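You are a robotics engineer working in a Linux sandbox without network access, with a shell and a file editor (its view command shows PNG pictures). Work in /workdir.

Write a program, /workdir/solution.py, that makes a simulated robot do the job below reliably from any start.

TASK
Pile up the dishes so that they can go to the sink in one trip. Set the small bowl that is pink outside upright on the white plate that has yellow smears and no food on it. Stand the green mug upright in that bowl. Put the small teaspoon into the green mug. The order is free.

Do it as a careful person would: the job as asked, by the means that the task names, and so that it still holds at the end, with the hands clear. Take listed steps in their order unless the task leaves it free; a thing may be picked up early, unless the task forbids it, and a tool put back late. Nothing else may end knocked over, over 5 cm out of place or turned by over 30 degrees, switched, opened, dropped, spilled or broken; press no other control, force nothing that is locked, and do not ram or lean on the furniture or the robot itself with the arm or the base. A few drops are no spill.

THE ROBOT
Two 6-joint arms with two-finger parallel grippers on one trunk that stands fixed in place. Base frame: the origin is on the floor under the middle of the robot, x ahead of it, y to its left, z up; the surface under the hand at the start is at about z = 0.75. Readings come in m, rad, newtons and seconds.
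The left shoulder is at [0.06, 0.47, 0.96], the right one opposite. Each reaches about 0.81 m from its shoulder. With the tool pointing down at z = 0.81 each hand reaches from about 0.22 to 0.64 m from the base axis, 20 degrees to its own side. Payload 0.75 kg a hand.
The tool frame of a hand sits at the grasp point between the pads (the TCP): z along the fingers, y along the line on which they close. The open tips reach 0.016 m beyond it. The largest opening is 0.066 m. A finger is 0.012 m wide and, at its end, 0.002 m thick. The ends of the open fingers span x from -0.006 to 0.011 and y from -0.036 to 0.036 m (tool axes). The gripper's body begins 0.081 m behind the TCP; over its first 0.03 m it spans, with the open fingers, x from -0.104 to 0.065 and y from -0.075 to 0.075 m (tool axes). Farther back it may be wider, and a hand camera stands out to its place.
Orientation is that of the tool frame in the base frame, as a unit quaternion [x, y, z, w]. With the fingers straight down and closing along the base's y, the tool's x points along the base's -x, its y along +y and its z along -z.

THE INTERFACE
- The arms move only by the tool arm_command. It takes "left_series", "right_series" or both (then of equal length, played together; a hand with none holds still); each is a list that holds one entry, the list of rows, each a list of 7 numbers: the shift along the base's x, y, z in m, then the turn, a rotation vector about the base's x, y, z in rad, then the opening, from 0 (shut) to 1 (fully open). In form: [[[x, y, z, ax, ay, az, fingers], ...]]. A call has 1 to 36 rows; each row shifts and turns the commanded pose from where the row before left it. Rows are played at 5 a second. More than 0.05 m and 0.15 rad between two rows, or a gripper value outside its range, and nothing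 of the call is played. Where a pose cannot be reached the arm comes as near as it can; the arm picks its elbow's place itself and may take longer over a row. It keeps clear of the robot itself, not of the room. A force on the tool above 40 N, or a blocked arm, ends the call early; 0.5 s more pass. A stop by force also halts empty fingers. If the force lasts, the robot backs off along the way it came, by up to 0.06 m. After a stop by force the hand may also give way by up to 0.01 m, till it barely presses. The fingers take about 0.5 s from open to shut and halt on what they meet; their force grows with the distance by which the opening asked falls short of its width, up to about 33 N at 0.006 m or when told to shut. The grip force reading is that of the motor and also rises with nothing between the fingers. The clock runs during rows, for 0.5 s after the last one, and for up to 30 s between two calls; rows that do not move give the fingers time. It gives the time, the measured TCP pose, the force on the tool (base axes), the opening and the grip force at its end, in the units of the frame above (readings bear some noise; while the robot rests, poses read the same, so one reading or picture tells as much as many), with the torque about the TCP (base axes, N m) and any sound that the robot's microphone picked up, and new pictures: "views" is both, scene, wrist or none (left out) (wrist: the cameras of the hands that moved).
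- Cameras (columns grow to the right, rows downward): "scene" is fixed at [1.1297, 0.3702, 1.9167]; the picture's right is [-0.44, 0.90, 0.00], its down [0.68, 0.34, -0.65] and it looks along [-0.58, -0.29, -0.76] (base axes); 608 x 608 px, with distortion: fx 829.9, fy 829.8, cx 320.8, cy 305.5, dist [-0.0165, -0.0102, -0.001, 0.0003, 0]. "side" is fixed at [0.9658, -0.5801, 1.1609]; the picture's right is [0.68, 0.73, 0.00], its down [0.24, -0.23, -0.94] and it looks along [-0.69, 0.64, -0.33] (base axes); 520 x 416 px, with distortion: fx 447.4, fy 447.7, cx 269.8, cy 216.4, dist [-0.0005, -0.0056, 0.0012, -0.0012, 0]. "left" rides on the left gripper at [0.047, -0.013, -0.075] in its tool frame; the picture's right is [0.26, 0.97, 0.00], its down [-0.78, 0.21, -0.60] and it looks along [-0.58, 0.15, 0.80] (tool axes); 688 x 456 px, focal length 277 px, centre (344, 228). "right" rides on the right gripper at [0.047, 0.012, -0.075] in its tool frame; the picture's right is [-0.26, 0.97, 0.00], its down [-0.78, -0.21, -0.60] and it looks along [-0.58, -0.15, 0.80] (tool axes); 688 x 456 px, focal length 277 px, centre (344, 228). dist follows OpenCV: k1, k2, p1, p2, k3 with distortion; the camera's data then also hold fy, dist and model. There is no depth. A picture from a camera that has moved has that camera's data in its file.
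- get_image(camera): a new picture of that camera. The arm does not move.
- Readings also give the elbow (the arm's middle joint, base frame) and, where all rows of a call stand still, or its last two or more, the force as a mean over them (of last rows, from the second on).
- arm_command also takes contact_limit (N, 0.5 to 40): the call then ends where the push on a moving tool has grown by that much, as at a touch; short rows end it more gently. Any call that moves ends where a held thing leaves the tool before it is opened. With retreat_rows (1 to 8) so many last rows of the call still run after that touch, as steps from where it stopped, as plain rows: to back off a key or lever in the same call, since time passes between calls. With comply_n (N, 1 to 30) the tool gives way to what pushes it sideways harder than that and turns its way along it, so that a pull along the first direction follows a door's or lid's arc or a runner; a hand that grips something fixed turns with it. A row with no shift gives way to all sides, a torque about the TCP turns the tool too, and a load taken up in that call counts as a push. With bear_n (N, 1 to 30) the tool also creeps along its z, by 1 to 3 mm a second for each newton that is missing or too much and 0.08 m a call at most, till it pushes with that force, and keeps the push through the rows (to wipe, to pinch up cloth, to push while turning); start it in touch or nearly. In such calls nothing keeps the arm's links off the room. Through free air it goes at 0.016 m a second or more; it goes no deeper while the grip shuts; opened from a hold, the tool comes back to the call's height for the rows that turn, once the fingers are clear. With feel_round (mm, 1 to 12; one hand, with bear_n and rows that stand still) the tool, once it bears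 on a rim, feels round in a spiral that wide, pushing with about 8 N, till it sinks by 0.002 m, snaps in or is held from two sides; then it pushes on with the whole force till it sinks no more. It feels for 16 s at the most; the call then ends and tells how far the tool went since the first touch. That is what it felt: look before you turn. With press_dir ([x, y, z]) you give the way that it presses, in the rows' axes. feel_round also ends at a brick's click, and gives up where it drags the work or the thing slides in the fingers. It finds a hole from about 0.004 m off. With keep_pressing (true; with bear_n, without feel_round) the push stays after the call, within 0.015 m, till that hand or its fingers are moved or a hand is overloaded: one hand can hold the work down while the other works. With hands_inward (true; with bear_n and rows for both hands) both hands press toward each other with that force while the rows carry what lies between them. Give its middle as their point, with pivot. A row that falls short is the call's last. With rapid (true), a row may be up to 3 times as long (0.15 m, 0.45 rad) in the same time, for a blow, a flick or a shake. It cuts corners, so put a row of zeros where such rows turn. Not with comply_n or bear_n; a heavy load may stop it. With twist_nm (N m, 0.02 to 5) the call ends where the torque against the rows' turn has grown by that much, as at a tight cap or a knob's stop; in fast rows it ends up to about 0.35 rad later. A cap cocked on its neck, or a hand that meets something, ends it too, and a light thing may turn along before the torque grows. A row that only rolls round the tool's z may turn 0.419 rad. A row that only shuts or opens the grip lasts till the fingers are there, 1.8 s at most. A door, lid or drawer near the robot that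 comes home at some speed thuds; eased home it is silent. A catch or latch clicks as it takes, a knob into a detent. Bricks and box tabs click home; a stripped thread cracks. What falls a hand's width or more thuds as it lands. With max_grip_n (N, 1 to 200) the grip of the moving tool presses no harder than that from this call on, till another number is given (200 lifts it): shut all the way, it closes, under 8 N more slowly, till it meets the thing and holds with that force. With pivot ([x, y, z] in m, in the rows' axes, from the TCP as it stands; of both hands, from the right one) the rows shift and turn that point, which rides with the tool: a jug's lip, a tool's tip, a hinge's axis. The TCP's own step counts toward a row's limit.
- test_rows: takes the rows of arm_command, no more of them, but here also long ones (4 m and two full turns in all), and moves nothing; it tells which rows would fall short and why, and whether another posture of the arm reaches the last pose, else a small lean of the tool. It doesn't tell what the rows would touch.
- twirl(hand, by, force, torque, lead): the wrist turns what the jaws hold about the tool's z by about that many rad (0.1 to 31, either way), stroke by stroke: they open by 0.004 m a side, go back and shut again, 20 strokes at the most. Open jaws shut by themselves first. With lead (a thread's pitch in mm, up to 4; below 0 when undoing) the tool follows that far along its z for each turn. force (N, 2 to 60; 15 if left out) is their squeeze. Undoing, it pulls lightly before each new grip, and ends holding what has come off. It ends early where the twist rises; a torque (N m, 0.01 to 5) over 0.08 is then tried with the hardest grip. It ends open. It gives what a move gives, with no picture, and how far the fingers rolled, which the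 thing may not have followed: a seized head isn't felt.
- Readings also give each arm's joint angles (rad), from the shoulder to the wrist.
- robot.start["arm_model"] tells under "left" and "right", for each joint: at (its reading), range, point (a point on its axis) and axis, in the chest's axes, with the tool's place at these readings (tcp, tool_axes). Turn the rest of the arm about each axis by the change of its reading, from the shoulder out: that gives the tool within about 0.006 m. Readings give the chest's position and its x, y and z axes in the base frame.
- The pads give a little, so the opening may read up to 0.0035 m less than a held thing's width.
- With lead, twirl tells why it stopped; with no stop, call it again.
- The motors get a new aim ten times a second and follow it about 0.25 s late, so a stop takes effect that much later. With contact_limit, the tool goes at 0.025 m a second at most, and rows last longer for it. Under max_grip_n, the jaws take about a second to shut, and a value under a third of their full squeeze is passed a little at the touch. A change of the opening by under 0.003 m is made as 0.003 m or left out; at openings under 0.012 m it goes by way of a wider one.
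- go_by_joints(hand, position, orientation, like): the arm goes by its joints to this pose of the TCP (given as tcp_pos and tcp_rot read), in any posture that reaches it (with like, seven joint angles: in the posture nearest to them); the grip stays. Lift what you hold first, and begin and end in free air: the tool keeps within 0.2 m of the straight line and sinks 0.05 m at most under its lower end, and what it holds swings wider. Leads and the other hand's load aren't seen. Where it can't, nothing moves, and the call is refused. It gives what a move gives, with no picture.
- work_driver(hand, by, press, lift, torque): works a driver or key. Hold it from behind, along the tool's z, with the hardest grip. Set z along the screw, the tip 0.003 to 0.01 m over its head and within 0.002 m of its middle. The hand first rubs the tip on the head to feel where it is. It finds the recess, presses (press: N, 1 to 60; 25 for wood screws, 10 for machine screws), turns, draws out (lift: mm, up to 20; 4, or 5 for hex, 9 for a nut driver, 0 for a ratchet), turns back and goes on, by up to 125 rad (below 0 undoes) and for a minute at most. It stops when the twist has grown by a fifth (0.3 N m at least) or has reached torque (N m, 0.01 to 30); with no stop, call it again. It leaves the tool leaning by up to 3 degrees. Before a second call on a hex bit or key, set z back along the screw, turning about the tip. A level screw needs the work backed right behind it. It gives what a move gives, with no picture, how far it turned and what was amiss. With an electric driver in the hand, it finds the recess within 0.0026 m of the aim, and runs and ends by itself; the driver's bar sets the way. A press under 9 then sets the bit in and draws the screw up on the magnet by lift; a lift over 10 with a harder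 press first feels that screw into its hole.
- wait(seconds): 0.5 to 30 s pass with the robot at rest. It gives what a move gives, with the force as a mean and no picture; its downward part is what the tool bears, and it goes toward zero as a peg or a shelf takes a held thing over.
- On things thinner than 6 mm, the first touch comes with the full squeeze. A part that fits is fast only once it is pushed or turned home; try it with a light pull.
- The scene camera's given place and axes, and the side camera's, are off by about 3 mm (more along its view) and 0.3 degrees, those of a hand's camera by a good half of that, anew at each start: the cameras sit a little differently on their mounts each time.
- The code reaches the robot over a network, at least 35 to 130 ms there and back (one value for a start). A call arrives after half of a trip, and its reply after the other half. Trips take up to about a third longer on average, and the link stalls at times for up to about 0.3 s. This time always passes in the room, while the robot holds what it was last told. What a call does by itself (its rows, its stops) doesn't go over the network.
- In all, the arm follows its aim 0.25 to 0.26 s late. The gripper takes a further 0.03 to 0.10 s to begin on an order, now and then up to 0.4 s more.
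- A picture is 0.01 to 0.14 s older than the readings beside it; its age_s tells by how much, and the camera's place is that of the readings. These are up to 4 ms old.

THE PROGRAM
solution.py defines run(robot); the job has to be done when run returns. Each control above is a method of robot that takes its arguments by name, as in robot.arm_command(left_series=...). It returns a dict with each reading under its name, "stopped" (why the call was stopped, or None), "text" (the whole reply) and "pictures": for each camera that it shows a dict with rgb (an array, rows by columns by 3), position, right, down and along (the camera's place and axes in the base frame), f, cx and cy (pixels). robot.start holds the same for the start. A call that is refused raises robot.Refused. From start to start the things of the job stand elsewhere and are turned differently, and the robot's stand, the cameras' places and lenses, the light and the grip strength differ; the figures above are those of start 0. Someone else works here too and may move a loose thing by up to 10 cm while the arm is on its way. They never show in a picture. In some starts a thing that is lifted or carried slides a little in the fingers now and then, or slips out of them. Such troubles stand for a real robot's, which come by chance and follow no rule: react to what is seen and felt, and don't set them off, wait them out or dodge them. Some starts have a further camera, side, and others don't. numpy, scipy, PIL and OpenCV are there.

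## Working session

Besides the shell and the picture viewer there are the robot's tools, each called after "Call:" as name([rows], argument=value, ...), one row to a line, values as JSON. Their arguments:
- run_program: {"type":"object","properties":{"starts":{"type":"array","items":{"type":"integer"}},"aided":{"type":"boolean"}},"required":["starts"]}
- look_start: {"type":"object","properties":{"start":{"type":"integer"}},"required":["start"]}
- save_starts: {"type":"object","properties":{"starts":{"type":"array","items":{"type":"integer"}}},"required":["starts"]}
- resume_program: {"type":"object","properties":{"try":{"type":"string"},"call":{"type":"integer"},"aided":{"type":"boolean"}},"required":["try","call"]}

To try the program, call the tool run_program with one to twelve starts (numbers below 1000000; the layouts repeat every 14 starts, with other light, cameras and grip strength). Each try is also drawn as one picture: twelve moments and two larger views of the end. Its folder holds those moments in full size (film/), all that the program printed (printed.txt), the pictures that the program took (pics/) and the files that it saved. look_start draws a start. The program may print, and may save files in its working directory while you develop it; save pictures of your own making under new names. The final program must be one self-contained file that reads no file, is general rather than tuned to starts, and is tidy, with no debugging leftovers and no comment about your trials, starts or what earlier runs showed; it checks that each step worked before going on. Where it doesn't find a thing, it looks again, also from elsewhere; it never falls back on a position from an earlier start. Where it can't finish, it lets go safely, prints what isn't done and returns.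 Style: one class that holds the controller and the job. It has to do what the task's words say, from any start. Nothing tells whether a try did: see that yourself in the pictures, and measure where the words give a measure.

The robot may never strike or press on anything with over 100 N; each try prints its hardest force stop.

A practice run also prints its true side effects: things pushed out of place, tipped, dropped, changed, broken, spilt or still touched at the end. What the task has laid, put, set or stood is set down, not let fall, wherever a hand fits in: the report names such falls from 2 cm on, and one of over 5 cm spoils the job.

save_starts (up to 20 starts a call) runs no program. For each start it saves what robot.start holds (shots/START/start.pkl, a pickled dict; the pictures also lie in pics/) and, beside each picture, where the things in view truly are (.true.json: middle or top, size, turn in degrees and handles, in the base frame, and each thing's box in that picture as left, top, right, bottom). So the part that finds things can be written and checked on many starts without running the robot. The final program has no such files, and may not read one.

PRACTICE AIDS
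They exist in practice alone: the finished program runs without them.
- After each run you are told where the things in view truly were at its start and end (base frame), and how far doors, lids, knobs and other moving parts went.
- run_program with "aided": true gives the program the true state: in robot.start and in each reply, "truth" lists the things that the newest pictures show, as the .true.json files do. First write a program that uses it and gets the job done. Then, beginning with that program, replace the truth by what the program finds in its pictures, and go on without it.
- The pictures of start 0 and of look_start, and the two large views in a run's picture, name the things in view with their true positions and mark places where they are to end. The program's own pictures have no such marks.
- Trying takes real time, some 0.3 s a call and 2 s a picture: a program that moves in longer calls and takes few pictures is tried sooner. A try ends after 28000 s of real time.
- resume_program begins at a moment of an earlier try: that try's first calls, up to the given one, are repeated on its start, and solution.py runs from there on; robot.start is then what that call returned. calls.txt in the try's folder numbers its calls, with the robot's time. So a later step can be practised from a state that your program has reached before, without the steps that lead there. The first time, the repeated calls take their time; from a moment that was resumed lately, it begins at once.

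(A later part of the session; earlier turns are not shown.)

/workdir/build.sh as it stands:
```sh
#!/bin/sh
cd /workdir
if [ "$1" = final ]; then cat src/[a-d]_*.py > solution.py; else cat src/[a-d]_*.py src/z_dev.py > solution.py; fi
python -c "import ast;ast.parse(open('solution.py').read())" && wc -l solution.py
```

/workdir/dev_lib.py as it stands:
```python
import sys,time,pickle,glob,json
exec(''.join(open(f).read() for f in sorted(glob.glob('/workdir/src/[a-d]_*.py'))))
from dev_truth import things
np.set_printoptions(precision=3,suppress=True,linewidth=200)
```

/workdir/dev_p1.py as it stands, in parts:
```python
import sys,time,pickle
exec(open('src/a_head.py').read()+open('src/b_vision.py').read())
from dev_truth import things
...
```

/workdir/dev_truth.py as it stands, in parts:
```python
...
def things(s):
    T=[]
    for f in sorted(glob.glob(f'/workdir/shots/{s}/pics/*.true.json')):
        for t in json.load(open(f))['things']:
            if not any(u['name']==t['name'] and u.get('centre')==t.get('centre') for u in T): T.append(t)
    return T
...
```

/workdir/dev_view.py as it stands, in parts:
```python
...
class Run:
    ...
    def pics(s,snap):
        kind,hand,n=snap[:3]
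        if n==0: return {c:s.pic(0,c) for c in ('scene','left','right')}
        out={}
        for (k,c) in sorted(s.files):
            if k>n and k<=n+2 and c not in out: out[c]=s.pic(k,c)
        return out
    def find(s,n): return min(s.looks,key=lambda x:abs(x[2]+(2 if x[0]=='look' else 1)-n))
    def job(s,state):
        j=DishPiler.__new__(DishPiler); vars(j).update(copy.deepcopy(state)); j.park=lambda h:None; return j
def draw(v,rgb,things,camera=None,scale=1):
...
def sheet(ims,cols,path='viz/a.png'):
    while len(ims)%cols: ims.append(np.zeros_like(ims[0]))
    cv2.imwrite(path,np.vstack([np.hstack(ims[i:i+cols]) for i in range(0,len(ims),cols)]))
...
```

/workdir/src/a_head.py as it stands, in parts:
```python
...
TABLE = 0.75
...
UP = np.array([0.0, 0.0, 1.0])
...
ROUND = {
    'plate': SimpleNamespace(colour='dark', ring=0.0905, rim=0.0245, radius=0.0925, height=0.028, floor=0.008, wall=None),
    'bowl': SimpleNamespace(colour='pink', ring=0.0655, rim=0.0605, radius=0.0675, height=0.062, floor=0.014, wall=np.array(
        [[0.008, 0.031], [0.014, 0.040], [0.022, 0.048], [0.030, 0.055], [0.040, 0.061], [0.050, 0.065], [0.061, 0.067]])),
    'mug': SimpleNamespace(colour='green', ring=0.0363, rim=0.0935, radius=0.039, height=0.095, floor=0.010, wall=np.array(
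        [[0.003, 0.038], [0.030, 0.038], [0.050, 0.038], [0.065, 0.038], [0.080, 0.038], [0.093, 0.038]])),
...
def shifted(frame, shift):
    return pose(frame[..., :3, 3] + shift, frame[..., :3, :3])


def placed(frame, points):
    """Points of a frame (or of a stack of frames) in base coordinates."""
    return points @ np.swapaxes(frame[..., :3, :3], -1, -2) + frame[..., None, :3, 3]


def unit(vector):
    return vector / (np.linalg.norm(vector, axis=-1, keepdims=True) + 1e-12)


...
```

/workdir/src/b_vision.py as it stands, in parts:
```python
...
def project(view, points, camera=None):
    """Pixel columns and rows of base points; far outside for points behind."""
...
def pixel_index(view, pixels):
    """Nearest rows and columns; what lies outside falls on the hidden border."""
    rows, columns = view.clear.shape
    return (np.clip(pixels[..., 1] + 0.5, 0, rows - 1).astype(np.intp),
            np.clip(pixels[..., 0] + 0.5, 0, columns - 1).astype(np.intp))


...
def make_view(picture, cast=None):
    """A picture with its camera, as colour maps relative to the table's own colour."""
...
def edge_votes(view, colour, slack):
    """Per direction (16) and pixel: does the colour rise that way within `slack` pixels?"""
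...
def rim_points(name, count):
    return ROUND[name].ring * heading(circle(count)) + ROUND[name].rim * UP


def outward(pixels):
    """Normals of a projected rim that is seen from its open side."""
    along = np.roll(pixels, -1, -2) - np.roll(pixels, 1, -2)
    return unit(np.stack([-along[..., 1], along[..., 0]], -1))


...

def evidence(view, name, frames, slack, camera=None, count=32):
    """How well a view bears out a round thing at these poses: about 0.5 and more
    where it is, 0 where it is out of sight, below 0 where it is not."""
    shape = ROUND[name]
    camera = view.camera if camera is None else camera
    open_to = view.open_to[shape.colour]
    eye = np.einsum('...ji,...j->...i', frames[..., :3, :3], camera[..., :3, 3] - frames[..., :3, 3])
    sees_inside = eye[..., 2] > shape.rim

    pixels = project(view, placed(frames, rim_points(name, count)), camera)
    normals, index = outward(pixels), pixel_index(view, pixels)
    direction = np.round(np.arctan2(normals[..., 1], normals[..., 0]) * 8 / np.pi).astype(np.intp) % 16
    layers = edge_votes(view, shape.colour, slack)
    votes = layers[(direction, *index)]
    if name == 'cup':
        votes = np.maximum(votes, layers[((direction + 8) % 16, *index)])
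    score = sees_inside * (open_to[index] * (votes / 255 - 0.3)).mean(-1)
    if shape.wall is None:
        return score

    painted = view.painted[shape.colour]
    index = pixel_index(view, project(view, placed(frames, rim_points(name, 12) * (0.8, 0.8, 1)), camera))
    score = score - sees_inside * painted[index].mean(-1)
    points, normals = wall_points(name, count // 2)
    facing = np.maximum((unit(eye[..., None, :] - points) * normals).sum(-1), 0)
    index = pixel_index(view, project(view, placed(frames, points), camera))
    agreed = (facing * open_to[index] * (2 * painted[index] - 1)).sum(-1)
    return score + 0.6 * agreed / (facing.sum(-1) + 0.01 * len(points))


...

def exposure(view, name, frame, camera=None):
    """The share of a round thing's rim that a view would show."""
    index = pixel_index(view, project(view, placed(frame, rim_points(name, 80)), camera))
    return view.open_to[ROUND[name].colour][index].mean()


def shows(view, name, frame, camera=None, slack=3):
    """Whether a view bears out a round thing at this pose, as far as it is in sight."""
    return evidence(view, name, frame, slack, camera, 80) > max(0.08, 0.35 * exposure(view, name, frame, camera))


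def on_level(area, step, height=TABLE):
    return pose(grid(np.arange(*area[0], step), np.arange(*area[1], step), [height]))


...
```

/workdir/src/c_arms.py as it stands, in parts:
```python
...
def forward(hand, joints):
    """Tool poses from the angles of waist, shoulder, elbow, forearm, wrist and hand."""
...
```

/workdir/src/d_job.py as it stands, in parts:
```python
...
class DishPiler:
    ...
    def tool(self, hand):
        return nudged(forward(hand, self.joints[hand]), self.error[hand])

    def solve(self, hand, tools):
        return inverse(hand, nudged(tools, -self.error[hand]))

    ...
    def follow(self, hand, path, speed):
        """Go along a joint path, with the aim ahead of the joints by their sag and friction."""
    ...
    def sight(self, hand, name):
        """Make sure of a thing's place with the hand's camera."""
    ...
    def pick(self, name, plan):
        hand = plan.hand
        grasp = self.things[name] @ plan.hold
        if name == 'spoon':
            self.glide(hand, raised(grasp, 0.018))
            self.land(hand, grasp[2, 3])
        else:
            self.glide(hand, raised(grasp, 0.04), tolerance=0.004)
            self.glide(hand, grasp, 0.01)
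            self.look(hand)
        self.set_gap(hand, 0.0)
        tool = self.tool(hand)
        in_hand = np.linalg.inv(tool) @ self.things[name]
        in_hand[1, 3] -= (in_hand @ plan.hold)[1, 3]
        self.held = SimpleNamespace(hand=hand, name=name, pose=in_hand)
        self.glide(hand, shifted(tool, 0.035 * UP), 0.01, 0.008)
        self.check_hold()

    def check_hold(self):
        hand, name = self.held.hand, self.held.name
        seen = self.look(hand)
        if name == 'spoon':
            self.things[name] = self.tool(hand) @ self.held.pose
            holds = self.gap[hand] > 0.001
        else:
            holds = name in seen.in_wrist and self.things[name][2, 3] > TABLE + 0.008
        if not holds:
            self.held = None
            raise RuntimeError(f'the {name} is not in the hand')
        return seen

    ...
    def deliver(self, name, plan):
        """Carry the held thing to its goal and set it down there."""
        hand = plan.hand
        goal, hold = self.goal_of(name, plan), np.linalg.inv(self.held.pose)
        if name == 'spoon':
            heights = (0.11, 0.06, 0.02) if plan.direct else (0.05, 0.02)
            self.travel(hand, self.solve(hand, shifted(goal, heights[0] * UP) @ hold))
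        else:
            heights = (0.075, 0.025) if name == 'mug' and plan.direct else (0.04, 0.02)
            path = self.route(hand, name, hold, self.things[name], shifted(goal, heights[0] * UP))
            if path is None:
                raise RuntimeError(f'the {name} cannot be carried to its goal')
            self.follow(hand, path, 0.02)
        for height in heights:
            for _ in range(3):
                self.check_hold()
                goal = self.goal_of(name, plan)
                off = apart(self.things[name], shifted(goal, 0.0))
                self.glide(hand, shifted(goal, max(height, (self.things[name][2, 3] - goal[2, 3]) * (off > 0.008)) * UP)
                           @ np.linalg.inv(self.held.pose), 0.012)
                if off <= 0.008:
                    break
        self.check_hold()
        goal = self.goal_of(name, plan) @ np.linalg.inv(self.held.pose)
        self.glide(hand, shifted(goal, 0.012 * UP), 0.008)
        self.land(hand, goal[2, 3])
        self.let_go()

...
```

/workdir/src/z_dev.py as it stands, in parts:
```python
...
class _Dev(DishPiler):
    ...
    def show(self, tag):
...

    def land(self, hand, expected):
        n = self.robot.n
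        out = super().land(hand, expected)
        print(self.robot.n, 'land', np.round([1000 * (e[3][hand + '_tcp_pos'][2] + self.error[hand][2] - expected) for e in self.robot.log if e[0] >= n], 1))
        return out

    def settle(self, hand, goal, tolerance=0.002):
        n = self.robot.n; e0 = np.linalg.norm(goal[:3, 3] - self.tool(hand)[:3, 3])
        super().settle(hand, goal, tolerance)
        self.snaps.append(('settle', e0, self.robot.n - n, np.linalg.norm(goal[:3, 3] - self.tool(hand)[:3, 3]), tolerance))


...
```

View /workdir/viz/a.png

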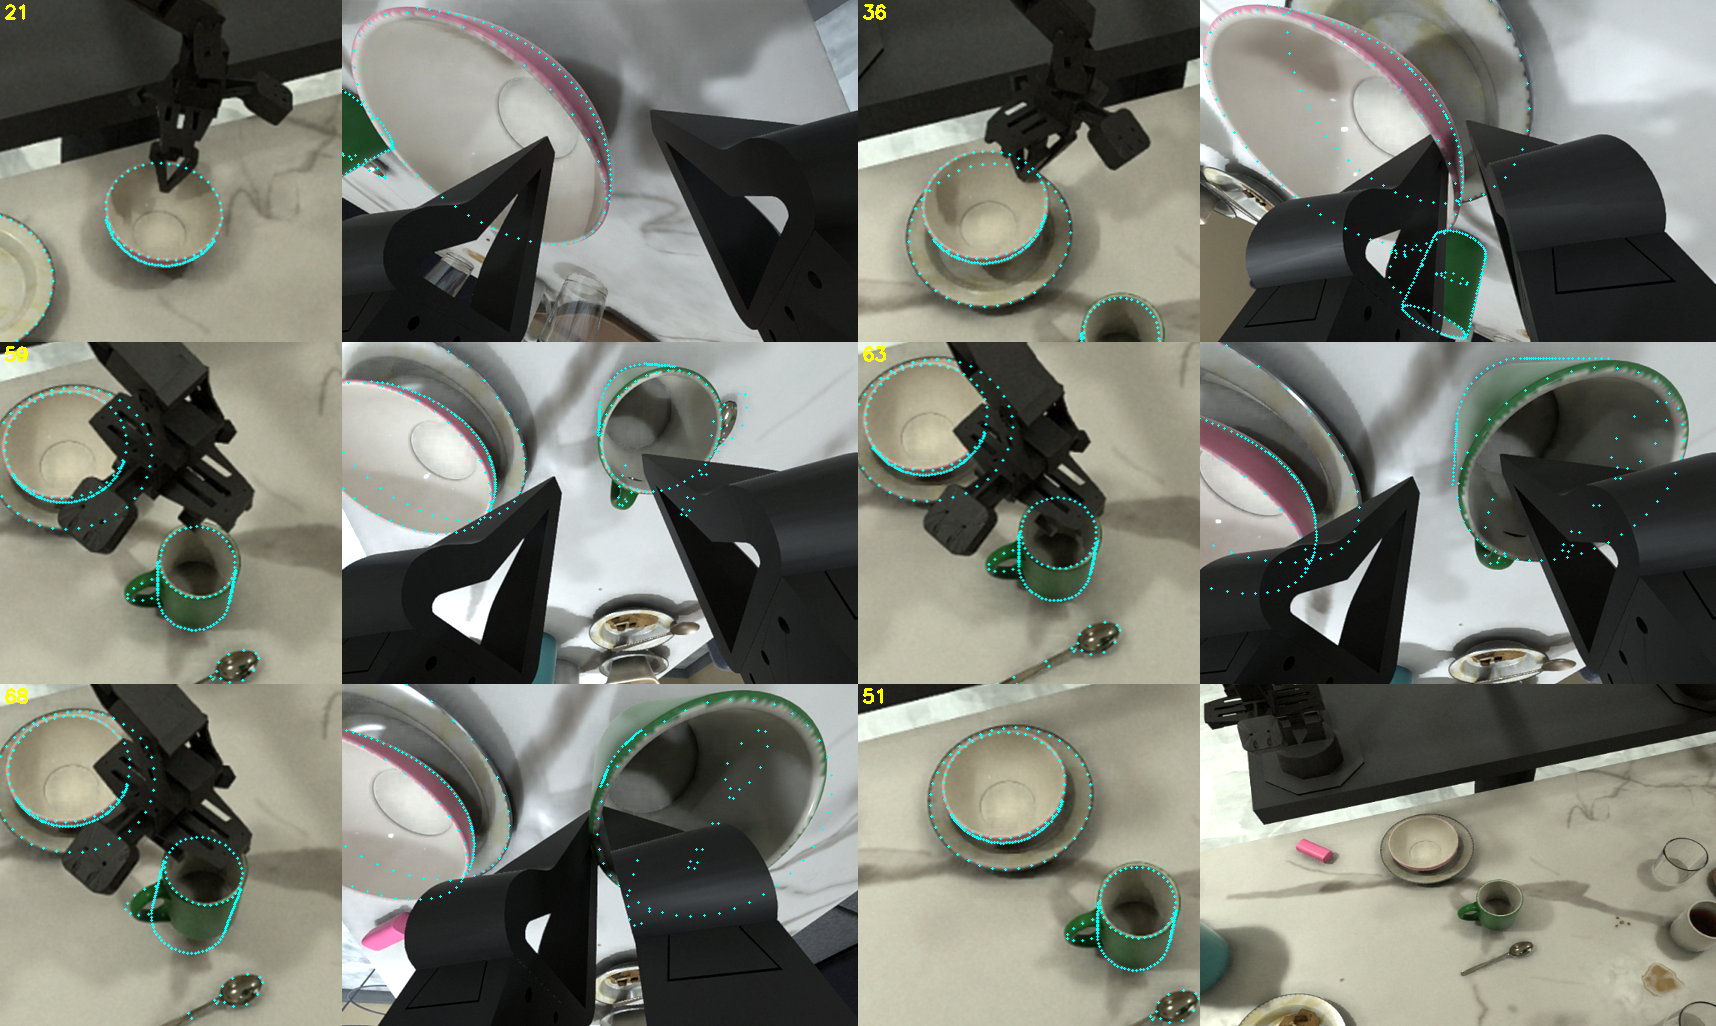

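```bash
cd /workdir; cat > dev_q1.py <<'E'
from dev_view import *
R=Run(sys.argv[1]); ims=[]
for n in map(int,sys.argv[2:]):
    sn=R.find(n); P=R.pics(sn); h=sn[1]; j=R.job(sn[4]); w=make_view(P[h],j.casts[h]); w.camera=j.tool(h)@np.linalg.inv(forward(h,j.joints[h]))@w.camera
    g=np.clip(w.maps['green']*1500,0,255); im=np.dstack([g*0+80*~w.clear,g,np.clip(w.maps['pink']*1000,0,255)]).astype(np.uint8)
    ims+=[P[h]['rgb'][:,:,::-1],draw(w,im[:,:,::-1],{'mug':j.things['mug']})]
    print(n,evidence(w,'mug',j.things['mug'],3),exposure(w,'mug',j.things['mug']))
sheet(ims,2)
E
python dev_q1.py 007 59 68
```

```text
59 0.17534342894814342 0.8125
68 0.20977920393721378 0.675
```

View /workdir/viz/a.png

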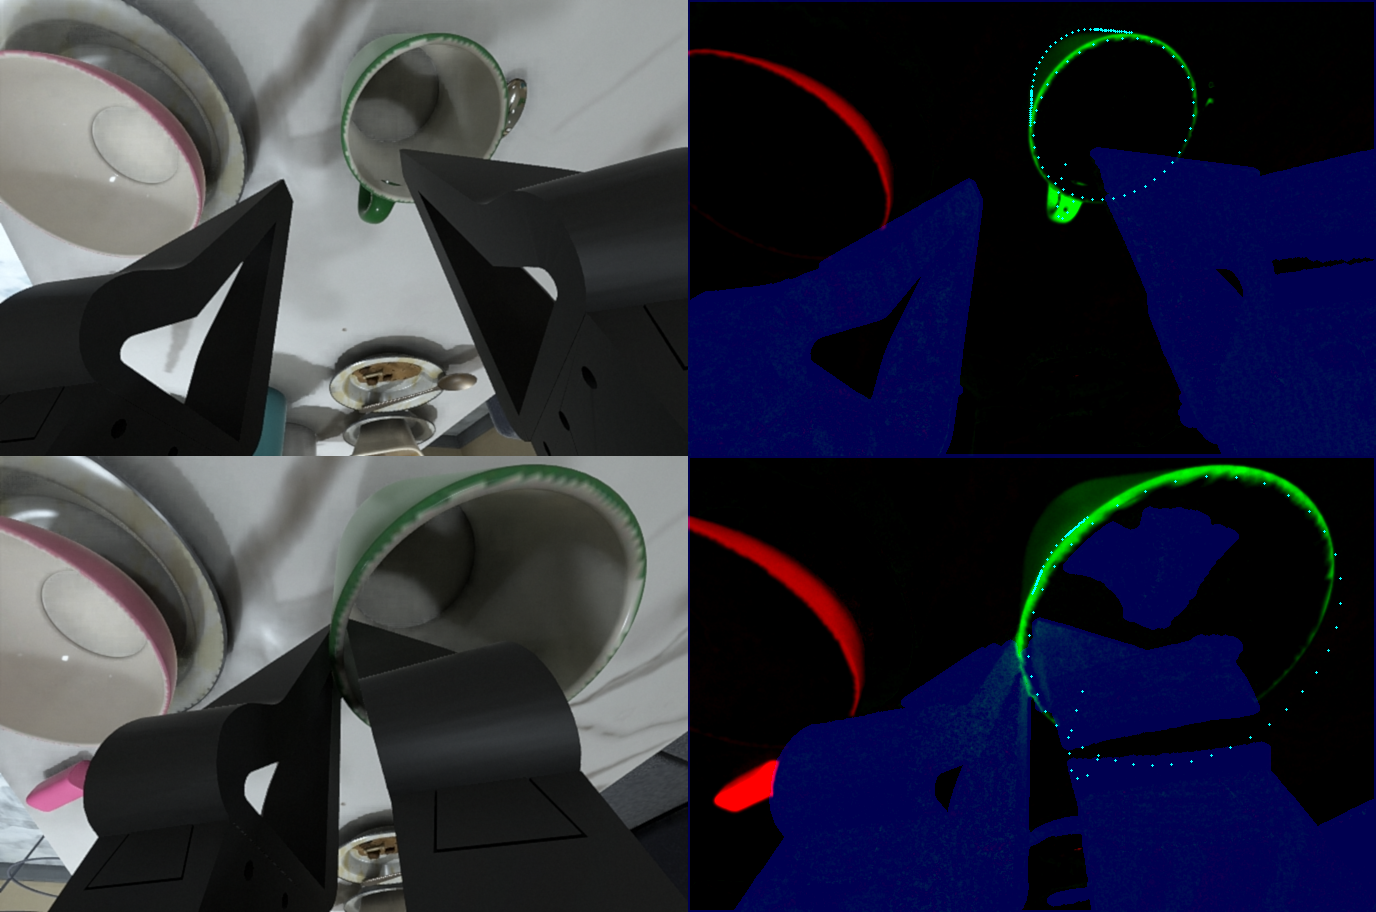

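```bash
cd /workdir; python - <<'E'
def sub(f,a,b):
    s=open(f).read(); assert s.count(a)==1,(a,s.count(a)); open(f,'w').write(s.replace(a,b))
sub('src/b_vision.py',"facing = np.maximum((unit(eye[..., None, :] - points) * normals).sum(-1), 0)","facing = np.maximum((unit(eye[..., None, :] - points) * normals).sum(-1) - 0.2, 0)")
sub('src/a_head.py',"floor=0.008","floor=0.005")
sub('src/d_job.py','''    def land(self, hand, expected):
        """Lower the tool in short steps till it is borne, at about the expected height."""
        start = self.tool(hand)
        heights = [start[2, 3]]
        while heights[-1] > expected - 0.018:
            self.follow(hand, self.solve(hand, shifted(start, (heights[-1] - 0.004 - start[2, 3]) * UP)), 0.01)
            heights.append(self.tool(hand)[2, 3])
            steps = 2 if heights[-1] < expected + 0.007 else 4
            if len(heights) > steps and heights[-1 - steps] - heights[-1] < 0.0015 * steps:
                break
''','''    def land(self, hand, expected, beyond):
        """Lower the tool in short steps till it is borne, or is `beyond` the height at which it should be."""
        start = self.tool(hand)
        heights = [start[2, 3]]
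        while heights[-1] > expected - beyond:
            self.follow(hand, self.solve(hand, shifted(start, (heights[-1] - 0.004 - start[2, 3]) * UP)), 0.01)
            heights.append(self.tool(hand)[2, 3])
            steps = 2 if heights[-1] < expected + 0.007 else 4
            if len(heights) > steps and heights[-1 - steps] - heights[-1] < 0.002 * steps:
                break
''')
sub('src/d_job.py',"self.land(hand, grasp[2, 3])","self.land(hand, grasp[2, 3], 0.015)")
sub('src/d_job.py',"self.land(hand, goal[2, 3])","self.land(hand, goal[2, 3], 0.002)")
sub('src/z_dev.py',"def land(self, hand, expected):","def land(self, hand, expected, beyond):")
sub('src/z_dev.py',"super().land(hand, expected)","super().land(hand, expected, beyond)")
E
./build.sh
```

```text
1219 solution.py
```

Call:
run_program(starts=[10], aided=true)

```text
start 10: the program ran to its end; ended at 25 s after 18 calls; force stops 0; side effects: small bowl is still touched; picture: runs/008_start10/film.png
truly, at the start (base frame, m): small bowl middle [0.278, -0.033, 0.781], turned 32.0 degrees; curry plate middle [0.342, -0.304, 0.764], turned 53.0 degrees; mug middle [0.524, -0.231, 0.797], turned -90.0 degrees; teaspoon middle [0.616, -0.245, 0.757], turned 98.0 degrees; tumbler middle [0.53, 0.145, 0.796], turned -90.0 degrees; toothpick holder middle [0.279, -0.511, 0.764], turned -46.0 degrees
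truly, at the end (base frame, m): small bowl middle [0.272, -0.035, 0.817], turned 36.0 degrees; curry plate middle [0.342, -0.304, 0.764], turned 53.0 degrees; mug middle [0.524, -0.231, 0.797], turned -90.0 degrees; teaspoon middle [0.616, -0.245, 0.757], turned 98.0 degrees; tumbler middle [0.53, 0.145, 0.796], turned -90.0 degrees; mug middle [0.665, 0.125, 0.797], turned 110.0 degrees
0 0s look l S:bmp W:bp e[-3, -8, -1] r[-1.5, -1.8, -2.6] g0.0661 m (0.519 -0.218 0.750 t0)[14 13 1 T0] b (0.272 -0.036 0.750 t0)[-6 -3 -0 T0] p (0.335 -0.308 0.750 t0)[-7 -4 0 T0]
0 0s look r S:bmp W:bmp e[0, -5, 3] r[-2.8, 3.8, -0.7] g0.0661 m (0.518 -0.218 0.750 t0)[-6 -6 0 T0] b (0.272 -0.036 0.750 t0)[-6 -3 -0 T0] p (0.335 -0.308 0.750 t0)[-7 -4 0 T0]
3 9s SURVEY m (0.519 -0.217 0.750 t0)[-5 -5 1 T0] b (0.272 -0.037 0.750 t0)[-6 -4 0 T0] p (0.335 -0.308 0.750 t0)[-7 -4 0 T0] s (0.611 -0.248 0.750 t0)[-5 -3 0 T0]
PLAN bowl right 0.02 direct tilt 18 18
6 15s look r S:bmp W:b e[-3, -11, 1] r[-2.7, 2.5, 0.3] g0.0501 m (0.519 -0.218 0.750 t0)[-5 -6 1 T0] b (0.272 -0.036 0.750 t0)[-6 -3 0 T0] p (0.335 -0.308 0.750 t0)[-7 -4 0 T0] s (0.611 -0.248 0.750 t0)[-5 -3 0 T0]
9 16s look r S:bmp W:b e[-3, -11, 1] r[-2.5, 2.2, 0.4] g0.0501 m (0.519 -0.218 0.750 t0)[-5 -6 1 T0] b (0.272 -0.036 0.750 t0)[-6 -3 0 T0] p (0.335 -0.308 0.750 t0)[-7 -4 0 T0] s (0.611 -0.248 0.750 t0)[-5 -3 0 T0]
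13 20s look r S:bmp W:b e[-3, -12, 1] r[-2.2, 1.9, 0.4] g0.0501 m (0.519 -0.218 0.750 t0)[-5 -6 1 T0] b (0.272 -0.036 0.750 t0)[-6 -3 -0 T0] p (0.335 -0.308 0.750 t0)[-7 -4 0 T0] s (0.611 -0.248 0.750 t0)[-5 -3 0 T0]
18 25s look r S:bmp W: e[-4, -12, 1] r[-2.4, 1.9, 0.4] g0.0098 m (0.519 -0.218 0.750 t0)[-5 -6 1 T0] b* (0.267 -0.037 0.784 t2)[-6 -2 -2 T2] p (0.335 -0.308 0.750 t0)[-7 -4 0 T0] s (0.611 -0.248 0.750 t0)[-5 -3 0 T0]
Traceback (most recent call last):
  File "solution.py", line 1215, in run
    _Dev(spy).run()
    ~~~~~~~~~~~~~^^
  File "solution.py", line 1122, in run
    self.pick(name, plan)
    ~~~~~~~~~^^^^^^^^^^^^
  File "solution.py", line 1052, in pick
    self.check_hold()
    ~~~~~~~~~~~~~~~^^
  File "solution.py", line 1064, in check_hold
    raise RuntimeError(f'the {name} is not in the hand')
RuntimeError: the bowl is not in the hand

END calls 18 clock 24.6 cpu 5
```

```bash
cd /workdir; cat > show.sh <<'E'
#!/bin/sh
# show.sh RUN FROM : compact printed log
f=$(ls -d /workdir/runs/$1*|head -1)/printed.txt
tail -n +${2:-1} $f | sed -E 's/ p \([^)]*\)(\[[^]]*\])?//; s/0\.([0-9]{3})/.\1/g' | cut -c1-${3:-190}
E
chmod +x show.sh; ./show.sh 008 14
```

```text
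    self.pick(name, plan)
    ~~~~~~~~~^^^^^^^^^^^^
  File "solution.py", line 1052, in pick
    self.check_hold()
    ~~~~~~~~~~~~~~~^^
  File "solution.py", line 1064, in check_hold
    raise RuntimeError(f'the {name} is not in the hand')
RuntimeError: the bowl is not in the hand

END calls 18 clock 24.6 cpu 5
```

```bash
cd /workdir; sed -i "s/{'mug':j.things\['mug'\]}/j.things/; s/evidence(w,'mug',j.things\['mug'\],3),exposure(w,'mug',j.things\['mug'\])/{k:(round(evidence(w,k,j.things[k],3),2),exposure(w,k,j.things[k])) for k in ('mug','bowl','plate')}/" dev_q1.py; python dev_q1.py 008 13 18; ls -l --time-style=full-iso runs/008_start10/pics/*.png | awk '{print $7,$9}' | cut -c1-8,19- | tr '\n' ' '
```

```text
13 {'mug': (np.float64(0.0), np.float64(0.0)), 'bowl': (np.float64(0.24), np.float64(0.35)), 'plate': (np.float64(0.0), np.float64(0.0))}
18 {'mug': (np.float64(0.0), np.float64(0.0)), 'bowl': (np.float64(0.08), np.float64(0.3375)), 'plate': (np.float64(0.0), np.float64(0.0))}
00:00:00 runs/008_start10/pics/000_left.png 00:00:00 runs/008_start10/pics/000_right.png 00:00:00 runs/008_start10/pics/000_scene.png 00:00:00 runs/008_start10/pics/000_side.png 00:00:00 runs/008_start10/pics/004_scene.png 00:00:00 runs/008_start10/pics/007_scene.png 00:00:00 runs/008_start10/pics/008_right.png 00:00:00 runs/008_start10/pics/010_scene.png 00:00:00 runs/008_start10/pics/011_right.png 00:00:00 runs/008_start10/pics/014_scene.png 00:00:00 runs/008_start10/pics/015_right.png 00:00:00 runs/008_start10/pics/019_scene.png 00:00:00 runs/008_start10/pics/020_right.png 
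```

View /workdir/viz/a.png

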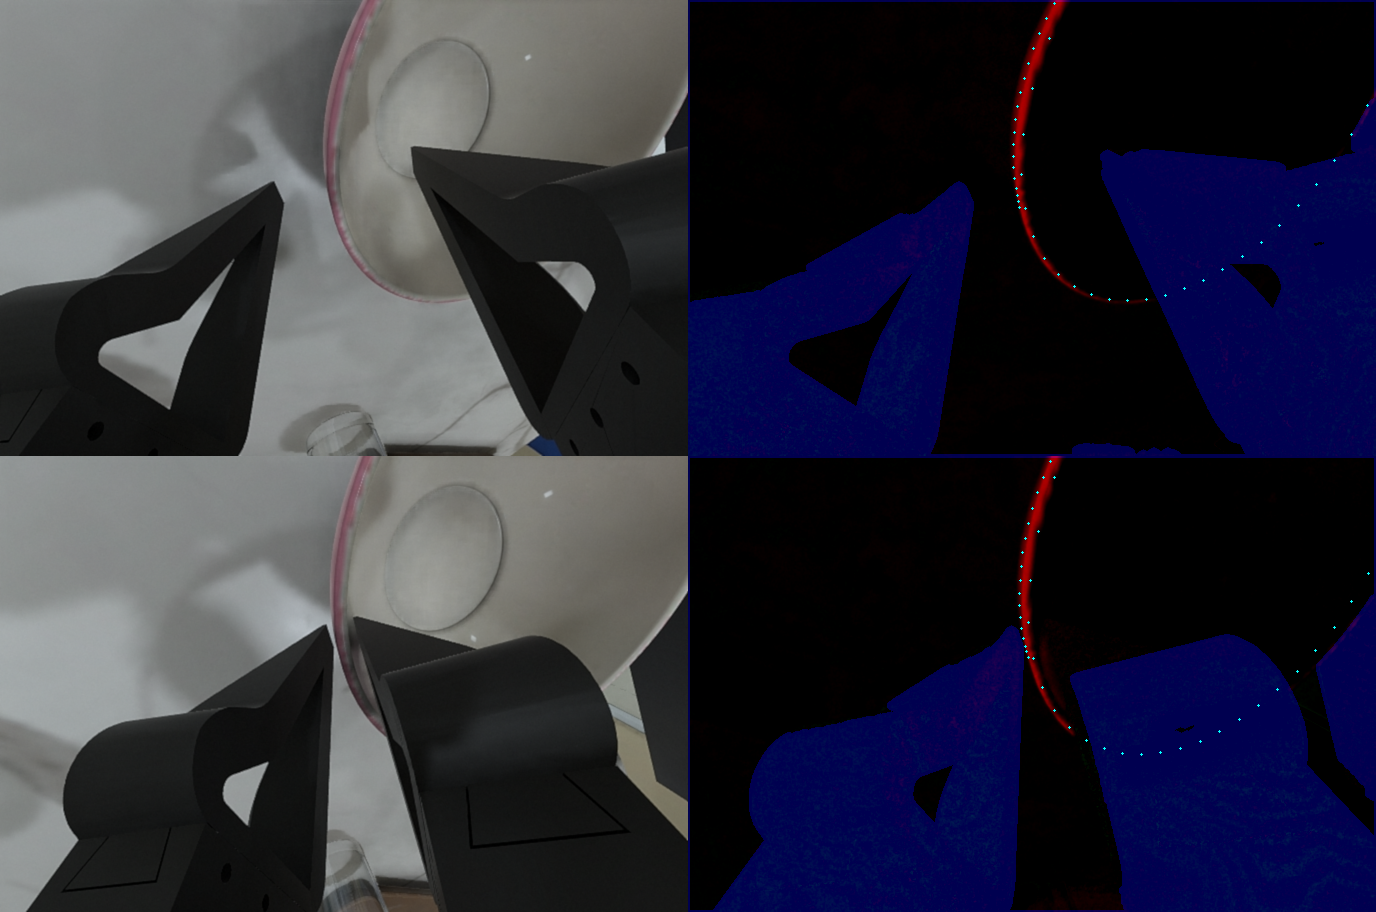

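```bash
cd /workdir; cat > edit.py <<'E'
def sub(f,a,b):
    f='/workdir/src/'+{'a':'a_head.py','b':'b_vision.py','c':'c_arms.py','d':'d_job.py','z':'z_dev.py'}[f]
    s=open(f).read(); assert s.count(a)==1,(a,s.count(a)); open(f,'w').write(s.replace(a,b))
def cut(f,a,b,new):
    f='/workdir/src/'+{'a':'a_head.py','b':'b_vision.py','c':'c_arms.py','d':'d_job.py','z':'z_dev.py'}[f]
    s=open(f).read(); assert s.count(a)==1,(a,s.count(a)); i=s.index(a); k=s.index(b,i) if b else len(s); open(f,'w').write(s[:i]+new+s[k:])
E
python - <<'E'
from edit import *
cut('b','def evidence(','    if shape.wall is None:\n        return score','''def rim_votes(view, name, frames, slack, camera, count):
    """For points round a rim: whether its edge shows there, whether they are in sight, and their pixels."""
    shape = ROUND[name]
    pixels = project(view, placed(frames, rim_points(name, count)), camera)
    normals, index = outward(pixels), pixel_index(view, pixels)
    direction = np.round(np.arctan2(normals[..., 1], normals[..., 0]) * 8 / np.pi).astype(np.intp) % 16
    layers = edge_votes(view, shape.colour, slack)
    votes = layers[(direction, *index)]
    if name == 'cup':
        votes = np.maximum(votes, layers[((direction + 8) % 16, *index)])
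    return votes / 255, view.open_to[shape.colour][index], pixels


def evidence(view, name, frames, slack, camera=None, count=32):
    """How well a view bears out a round thing at these poses: about 0.5 and more
    where it is, 0 where it is out of sight, below 0 where it is not."""
    shape = ROUND[name]
    camera = view.camera if camera is None else camera
    open_to = view.open_to[shape.colour]
    eye = np.einsum('...ji,...j->...i', frames[..., :3, :3], camera[..., :3, 3] - frames[..., :3, 3])
    sees_inside = eye[..., 2] > shape.rim
    votes, in_sight, _ = rim_votes(view, name, frames, slack, camera, count)
    score = sees_inside * (in_sight * (votes - 0.3)).mean(-1)
''')
cut('b','def exposure(','def on_level','''def shows(view, name, frame, slack=3):
    """Whether a view bears out a round thing at this pose, as far as it is in sight."""
    votes, in_sight, pixels = rim_votes(view, name, frame, slack, view.camera, 120)
    lengths = in_sight * np.linalg.norm(np.roll(pixels, 1, 0) - pixels, axis=1).clip(0, 30)
    return (lengths @ votes > max(120, 0.5 * lengths.sum())
            or evidence(view, name, frame, slack, count=80) > max(0.08, 0.35 * in_sight.mean()))


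''')
sub('d','''            holds = self.gap[hand] > 0.001
        else:
            holds = name in seen.in_wrist and self.things[name][2, 3] > TABLE + 0.008
        if not holds:
''','''        if self.gap[hand] < 0.001:
''')
E
./build.sh
```

```text
1219 solution.py
```

Call:
run_program(starts=[10,5], aided=true)

```text
start 10: the program ran to its end; ended at 148 s after 131 calls; force stops 0; side effects: none; picture: runs/009_start10/film.png
truly, at the start (base frame, m): small bowl middle [0.278, -0.033, 0.781], turned 32.0 degrees; curry plate middle [0.342, -0.304, 0.764], turned 53.0 degrees; mug middle [0.524, -0.231, 0.797], turned -90.0 degrees; teaspoon middle [0.616, -0.245, 0.757], turned 98.0 degrees; tumbler middle [0.53, 0.145, 0.796], turned -90.0 degrees; toothpick holder middle [0.279, -0.511, 0.764], turned -46.0 degrees
truly, at the end (base frame, m): small bowl middle [0.341, -0.307, 0.786], turned 5.0 degrees; curry plate middle [0.342, -0.304, 0.764], turned 53.0 degrees; mug middle [0.341, -0.317, 0.821], turned -96.0 degrees; teaspoon middle [0.346, -0.321, 0.845], turned 104.0 degrees; toothpick holder middle [0.279, -0.511, 0.764], turned -46.0 degrees; holder cap middle [0.255, -0.534, 0.764], turned -49.0 degrees; jug lid middle [0.482, -0.752, 0.97], turned 28.0 degrees; water jug middle [0.46, -0.764, 0.859], turned 28.0 degrees
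p (0.335 -0.308 0.750 t0)[-7 -4 -0 T0] s (0.610 -0.247 0.750 t0)[-6 -2 0 T0]
75 83s look r S:bmp W:bmp e[-4, -10, -1] r[-1.8, 3.1, -0.7] g0.0050 m* (0.333 -0.306 0.794 t1)[-6 -6 4 T1] b (0.334 -0.306 0.755 t0)[-6 -5 0 T0] p (0.335 -0.308 0.750 t0)[-7 -4 -0 T0] s (0.610 -0.247 0.750 t0)[-6 -2 0 T0]
79 land [11.6  8.1  7.6  6.3]
83 96s SURVEY m (0.332 -0.303 0.769 t1)[-11 -5 -4 T3] b (0.334 -0.311 0.755 t0)[-7 -4 -0 T0] p (0.335 -0.308 0.750 t0)[-7 -4 -0 T0] s (0.611 -0.248 0.750 t0)[-5 -3 0 T0]
PLAN spoon right 0.36 direct tilt 18 54
86 102s look r S:bm W: e[-4, -10, -1] r[-1.8, 3.1, -0.7] g0.0400 m (0.331 -0.304 0.769 t1)[-11 -4 -4 T3] b (0.334 -0.311 0.755 t0)[-7 -4 0 T0] p (0.335 -0.308 0.750 t0)[-7 -4 -0 T0] s (0.611 -0.248 0.750 t0)[-5 -3 0 T0]
91 105s look r S:bmp W: e[-4, -10, -1] r[-1.8, 3.1, -0.7] g0.0400 m (0.331 -0.304 0.769 t2)[-11 -5 -4 T3] b (0.334 -0.311 0.755 t0)[-7 -4 0 T0] p (0.335 -0.308 0.750 t0)[-7 -4 -0 T0] s (0.614 -0.261 0.750 t0)[-2 -16 0 T0]
101 land [17.7 14.8 10.1  0.   2.3 -0.6]
105 118s look r S:bmp W: e[-4, -10, -1] r[-1.8, 3.1, -0.7] g0.0070 m (0.331 -0.305 0.769 t2)[-11 -5 -4 T3] b (0.334 -0.311 0.755 t0)[-7 -4 0 T0] p (0.335 -0.308 0.750 t0)[-7 -4 -0 T0] s* (0.613 -0.260 0.750 t0)[-1 -14 -28 T1]
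108 125s look r S:bmp W:bmp e[-4, -14, -3] r[-1.1, -0.1, 0.3] g0.0070 m (0.332 -0.304 0.770 t2)[-10 -4 -3 T3] b (0.334 -0.312 0.755 t0)[-7 -5 -0 T0] p (0.335 -0.308 0.750 t0)[-7 -4 -0 T0] s* (0.613 -0.260 0.778 t1)[267 58 -178 T74]
112 128s look r S:bmp W:m e[-5, -15, -4] r[-0.8, -0.3, 0.5] g0.0070 m (0.332 -0.304 0.771 t2)[-10 -5 -2 T3] b (0.334 -0.312 0.755 t0)[-7 -5 -0 T0] p (0.335 -0.308 0.750 t0)[-7 -4 -0 T0] s* (0.340 -0.329 0.958 t71)[-6 -10 0 T75]
115 130s look r S:bmp W:m e[-3, -15, -4] r[-0.7, -0.1, 0.5] g0.0070 m (0.332 -0.304 0.770 t1)[-10 -5 -3 T3] b (0.334 -0.312 0.755 t0)[-7 -5 -0 T0] p (0.335 -0.308 0.750 t0)[-7 -4 -0 T0] s* (0.338 -0.324 0.954 t72)[-8 -2 45 T76]
120 134s look r S:bmp W: e[-3, -15, -4] r[-0.7, -0.1, 0.5] g0.0070 m (0.332 -0.304 0.770 t1)[-10 -5 -3 T3] b (0.334 -0.311 0.755 t0)[-7 -4 -0 T0] p (0.335 -0.308 0.750 t0)[-7 -4 -0 T0] s* (0.339 -0.325 0.904 t72)[-7 -6 35 T76]
126 land [11.9  8.1  3.8 -0.6 -4.2]
130 147s SURVEY m (0.331 -0.304 0.769 t1)[-11 -5 -4 T3] b (0.334 -0.311 0.755 t0)[-7 -4 -0 T0] p (0.335 -0.308 0.750 t0)[-7 -4 -0 T0]
131 147s SURVEY m (0.332 -0.304 0.769 t1)[-11 -5 -4 T3] b (0.334 -0.311 0.755 t0)[-7 -4 -0 T0] p (0.335 -0.308 0.750 t0)[-7 -4 -0 T0]
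END calls 131 clock 147.2 cpu 17

start 5: the program ran to its end; ended at 177 s after 158 calls; force stops 0; side effects: none; picture: runs/009_start5/film.png
truly, at the start (base frame, m): small bowl middle [0.389, 0.251, 0.781], turned 11.0 degrees; curry plate middle [0.382, -0.108, 0.764], turned -100.0 degrees; mug middle [0.454, 0.084, 0.797], turned -3.0 degrees; teaspoon middle [0.619, -0.108, 0.757], turned 7.0 degrees; toothpick holder middle [0.279, -0.311, 0.764], turned -46.0 degrees; holder cap middle [0.254, -0.334, 0.764], turned -49.0 degrees; tumbler middle [0.53, 0.345, 0.796], turned -90.0 degrees
truly, at the end (base frame, m): small bowl middle [0.394, -0.111, 0.786], turned -45.0 degrees; curry plate middle [0.382, -0.108, 0.764], turned -100.0 degrees; mug middle [0.404, -0.111, 0.821], turned -6.0 degrees; teaspoon middle [0.378, -0.104, 0.837], turned -62.0 degrees; yoghurt plate middle [0.296, -0.655, 0.764], turned -15.0 degrees; paper scrap middle [0.321, -0.899, 0.751], its own corners [[0.325, -0.865, 0.75], [0.288, -0.906, 0.75], [0.317, -0.932, 0.75], [0.354, -0.892, 0.75]], 100% lying open; water jug middle [0.46, -0.564, 0.859], turned 28.0 degrees; holder cap middle [0.254, -0.334, 0.764], turned -49.0 degrees; jug lid middle [0.482, -0.552, 0.97], turned 28.0 degrees; newspaper sheet middle [0.403, -0.962, 0.751], its own corners [[0.403, -0.833, 0.751], [0.276, -0.937, 0.752], [0.402, -1.092, 0.75], [0.53, -0.987, 0.752]], 100% lying open; water jug middle [0.529, -0.721, 0.869], turned 2.0 degrees; toothpick holder middle [0.279, -0.311, 0.764], turned -46.0 degrees; jug lid middle [0.551, -0.72, 0.997], turned 2.0 degrees; tumbler middle [0.53, 0.345, 0.796], turned -90.0 degrees
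2)[1 -7 60 T72]
118 132s look r S:bmp W:bp e[-7, -5, -10] r[-2.0, -0.2, 2.5] g0.0069 m (0.386 -0.123 0.771 t3)[-1 -11 -1 T5] b (0.392 -0.116 0.755 t0)[-2 -5 0 T0] p (0.380 -0.112 0.750 t0)[-2 -4 -0 T0] s* (0.374 -0.103 0.903 t72)[1 -5 49 T72]
124 land [11.7  7.5  4.6  1.7 -1.4 -3.3]
128 145s SURVEY m (0.386 -0.124 0.769 t3)[-1 -12 -4 T7] b (0.392 -0.116 0.755 t0)[-2 -5 0 T0] p (0.379 -0.113 0.750 t0)[-3 -5 0 T0] s (0.178 -0.668 0.750 t0)[-200 -564 -80 T61]
PLAN spoon right 4.80 direct tilt 29 45
131 154s look r S:bmp W: e[-7, -5, -10] r[-2.0, -0.2, 2.5] g0.0399 m (0.387 -0.123 0.769 t3)[-1 -12 -3 T7] b (0.392 -0.116 0.755 t0)[-2 -5 0 T0] p (0.379 -0.112 0.750 t0)[-3 -4 -0 T0] s (0.178 -0.668 0.750 t0)[-200 -564 -80 T61]
PLAN spoon right 0.72 direct tilt 18 54
134 156s look r S:bmp W: e[-7, -5, -10] r[-2.0, -0.2, 2.5] g0.0399 m (0.387 -0.124 0.769 t4)[-1 -12 -3 T7] b (0.392 -0.116 0.755 t0)[-2 -5 0 T0] p (0.379 -0.112 0.750 t0)[-3 -4 -0 T0] s (0.163 -0.708 0.750 t0)[-215 -604 -80 T61]
PLAN spoon right 4.81 direct tilt 29 45
137 160s look r S:bmp W: e[-7, -5, -10] r[-2.0, -0.2, 2.5] g0.0399 m (0.387 -0.123 0.769 t4)[-1 -12 -3 T7] b (0.392 -0.116 0.755 t0)[-2 -5 0 T0] p (0.379 -0.112 0.750 t0)[-3 -4 -0 T0] s (0.178 -0.666 0.750 t0)[-200 -562 -80 T61]
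141 163s look r S:bmp W: e[-7, -5, -10] r[-2.0, -0.2, 2.5] g0.0399 m (0.387 -0.123 0.769 t4)[-1 -12 -3 T7] b (0.392 -0.115 0.755 t0)[-2 -4 0 T0] p (0.379 -0.112 0.750 t0)[-3 -4 -0 T0] s (0.183 -0.659 0.750 t0)[-195 -555 -80 T61]
144 164s look r S:bmp W: e[-7, -5, -10] r[-2.0, -0.2, 2.5] g0.0399 m (0.387 -0.123 0.769 t4)[-1 -12 -3 T7] b (0.392 -0.115 0.755 t0)[-2 -4 0 T0] p (0.379 -0.112 0.750 t0)[-3 -4 -0 T0] s (0.178 -0.666 0.750 t0)[-200 -562 -80 T61]
154 land [ 18.3  14.2  11.    6.6   2.5  -1.8  -5.3 -10.  -13.1 -16.5]
158 177s look r S:bmp W: e[-7, -5, -10] r[-2.0, -0.2, 2.5] g0.0000 m (0.388 -0.124 0.769 t4)[-1 -12 -3 T7] b (0.392 -0.115 0.755 t0)[-2 -4 0 T0] p (0.379 -0.112 0.750 t0)[-3 -4 -0 T0] s* (0.178 -0.667 0.750 t0)[-200 -563 -80 T61]
Traceback (most recent call last):
  File "solution.py", line 1215, in run
    _Dev(spy).run()
    ~~~~~~~~~~~~~^^
  File "solution.py", line 1122, in run
    self.pick(name, plan)
    ~~~~~~~~~^^^^^^^^^^^^
  File "solution.py", line 1055, in pick
    self.check_hold()
    ~~~~~~~~~~~~~~~^^
  File "solution.py", line 1064, in check_hold
    raise RuntimeError(f'the {name} is not in the hand')
RuntimeError: the spoon is not in the hand

END calls 158 clock 176.8 cpu 24
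```

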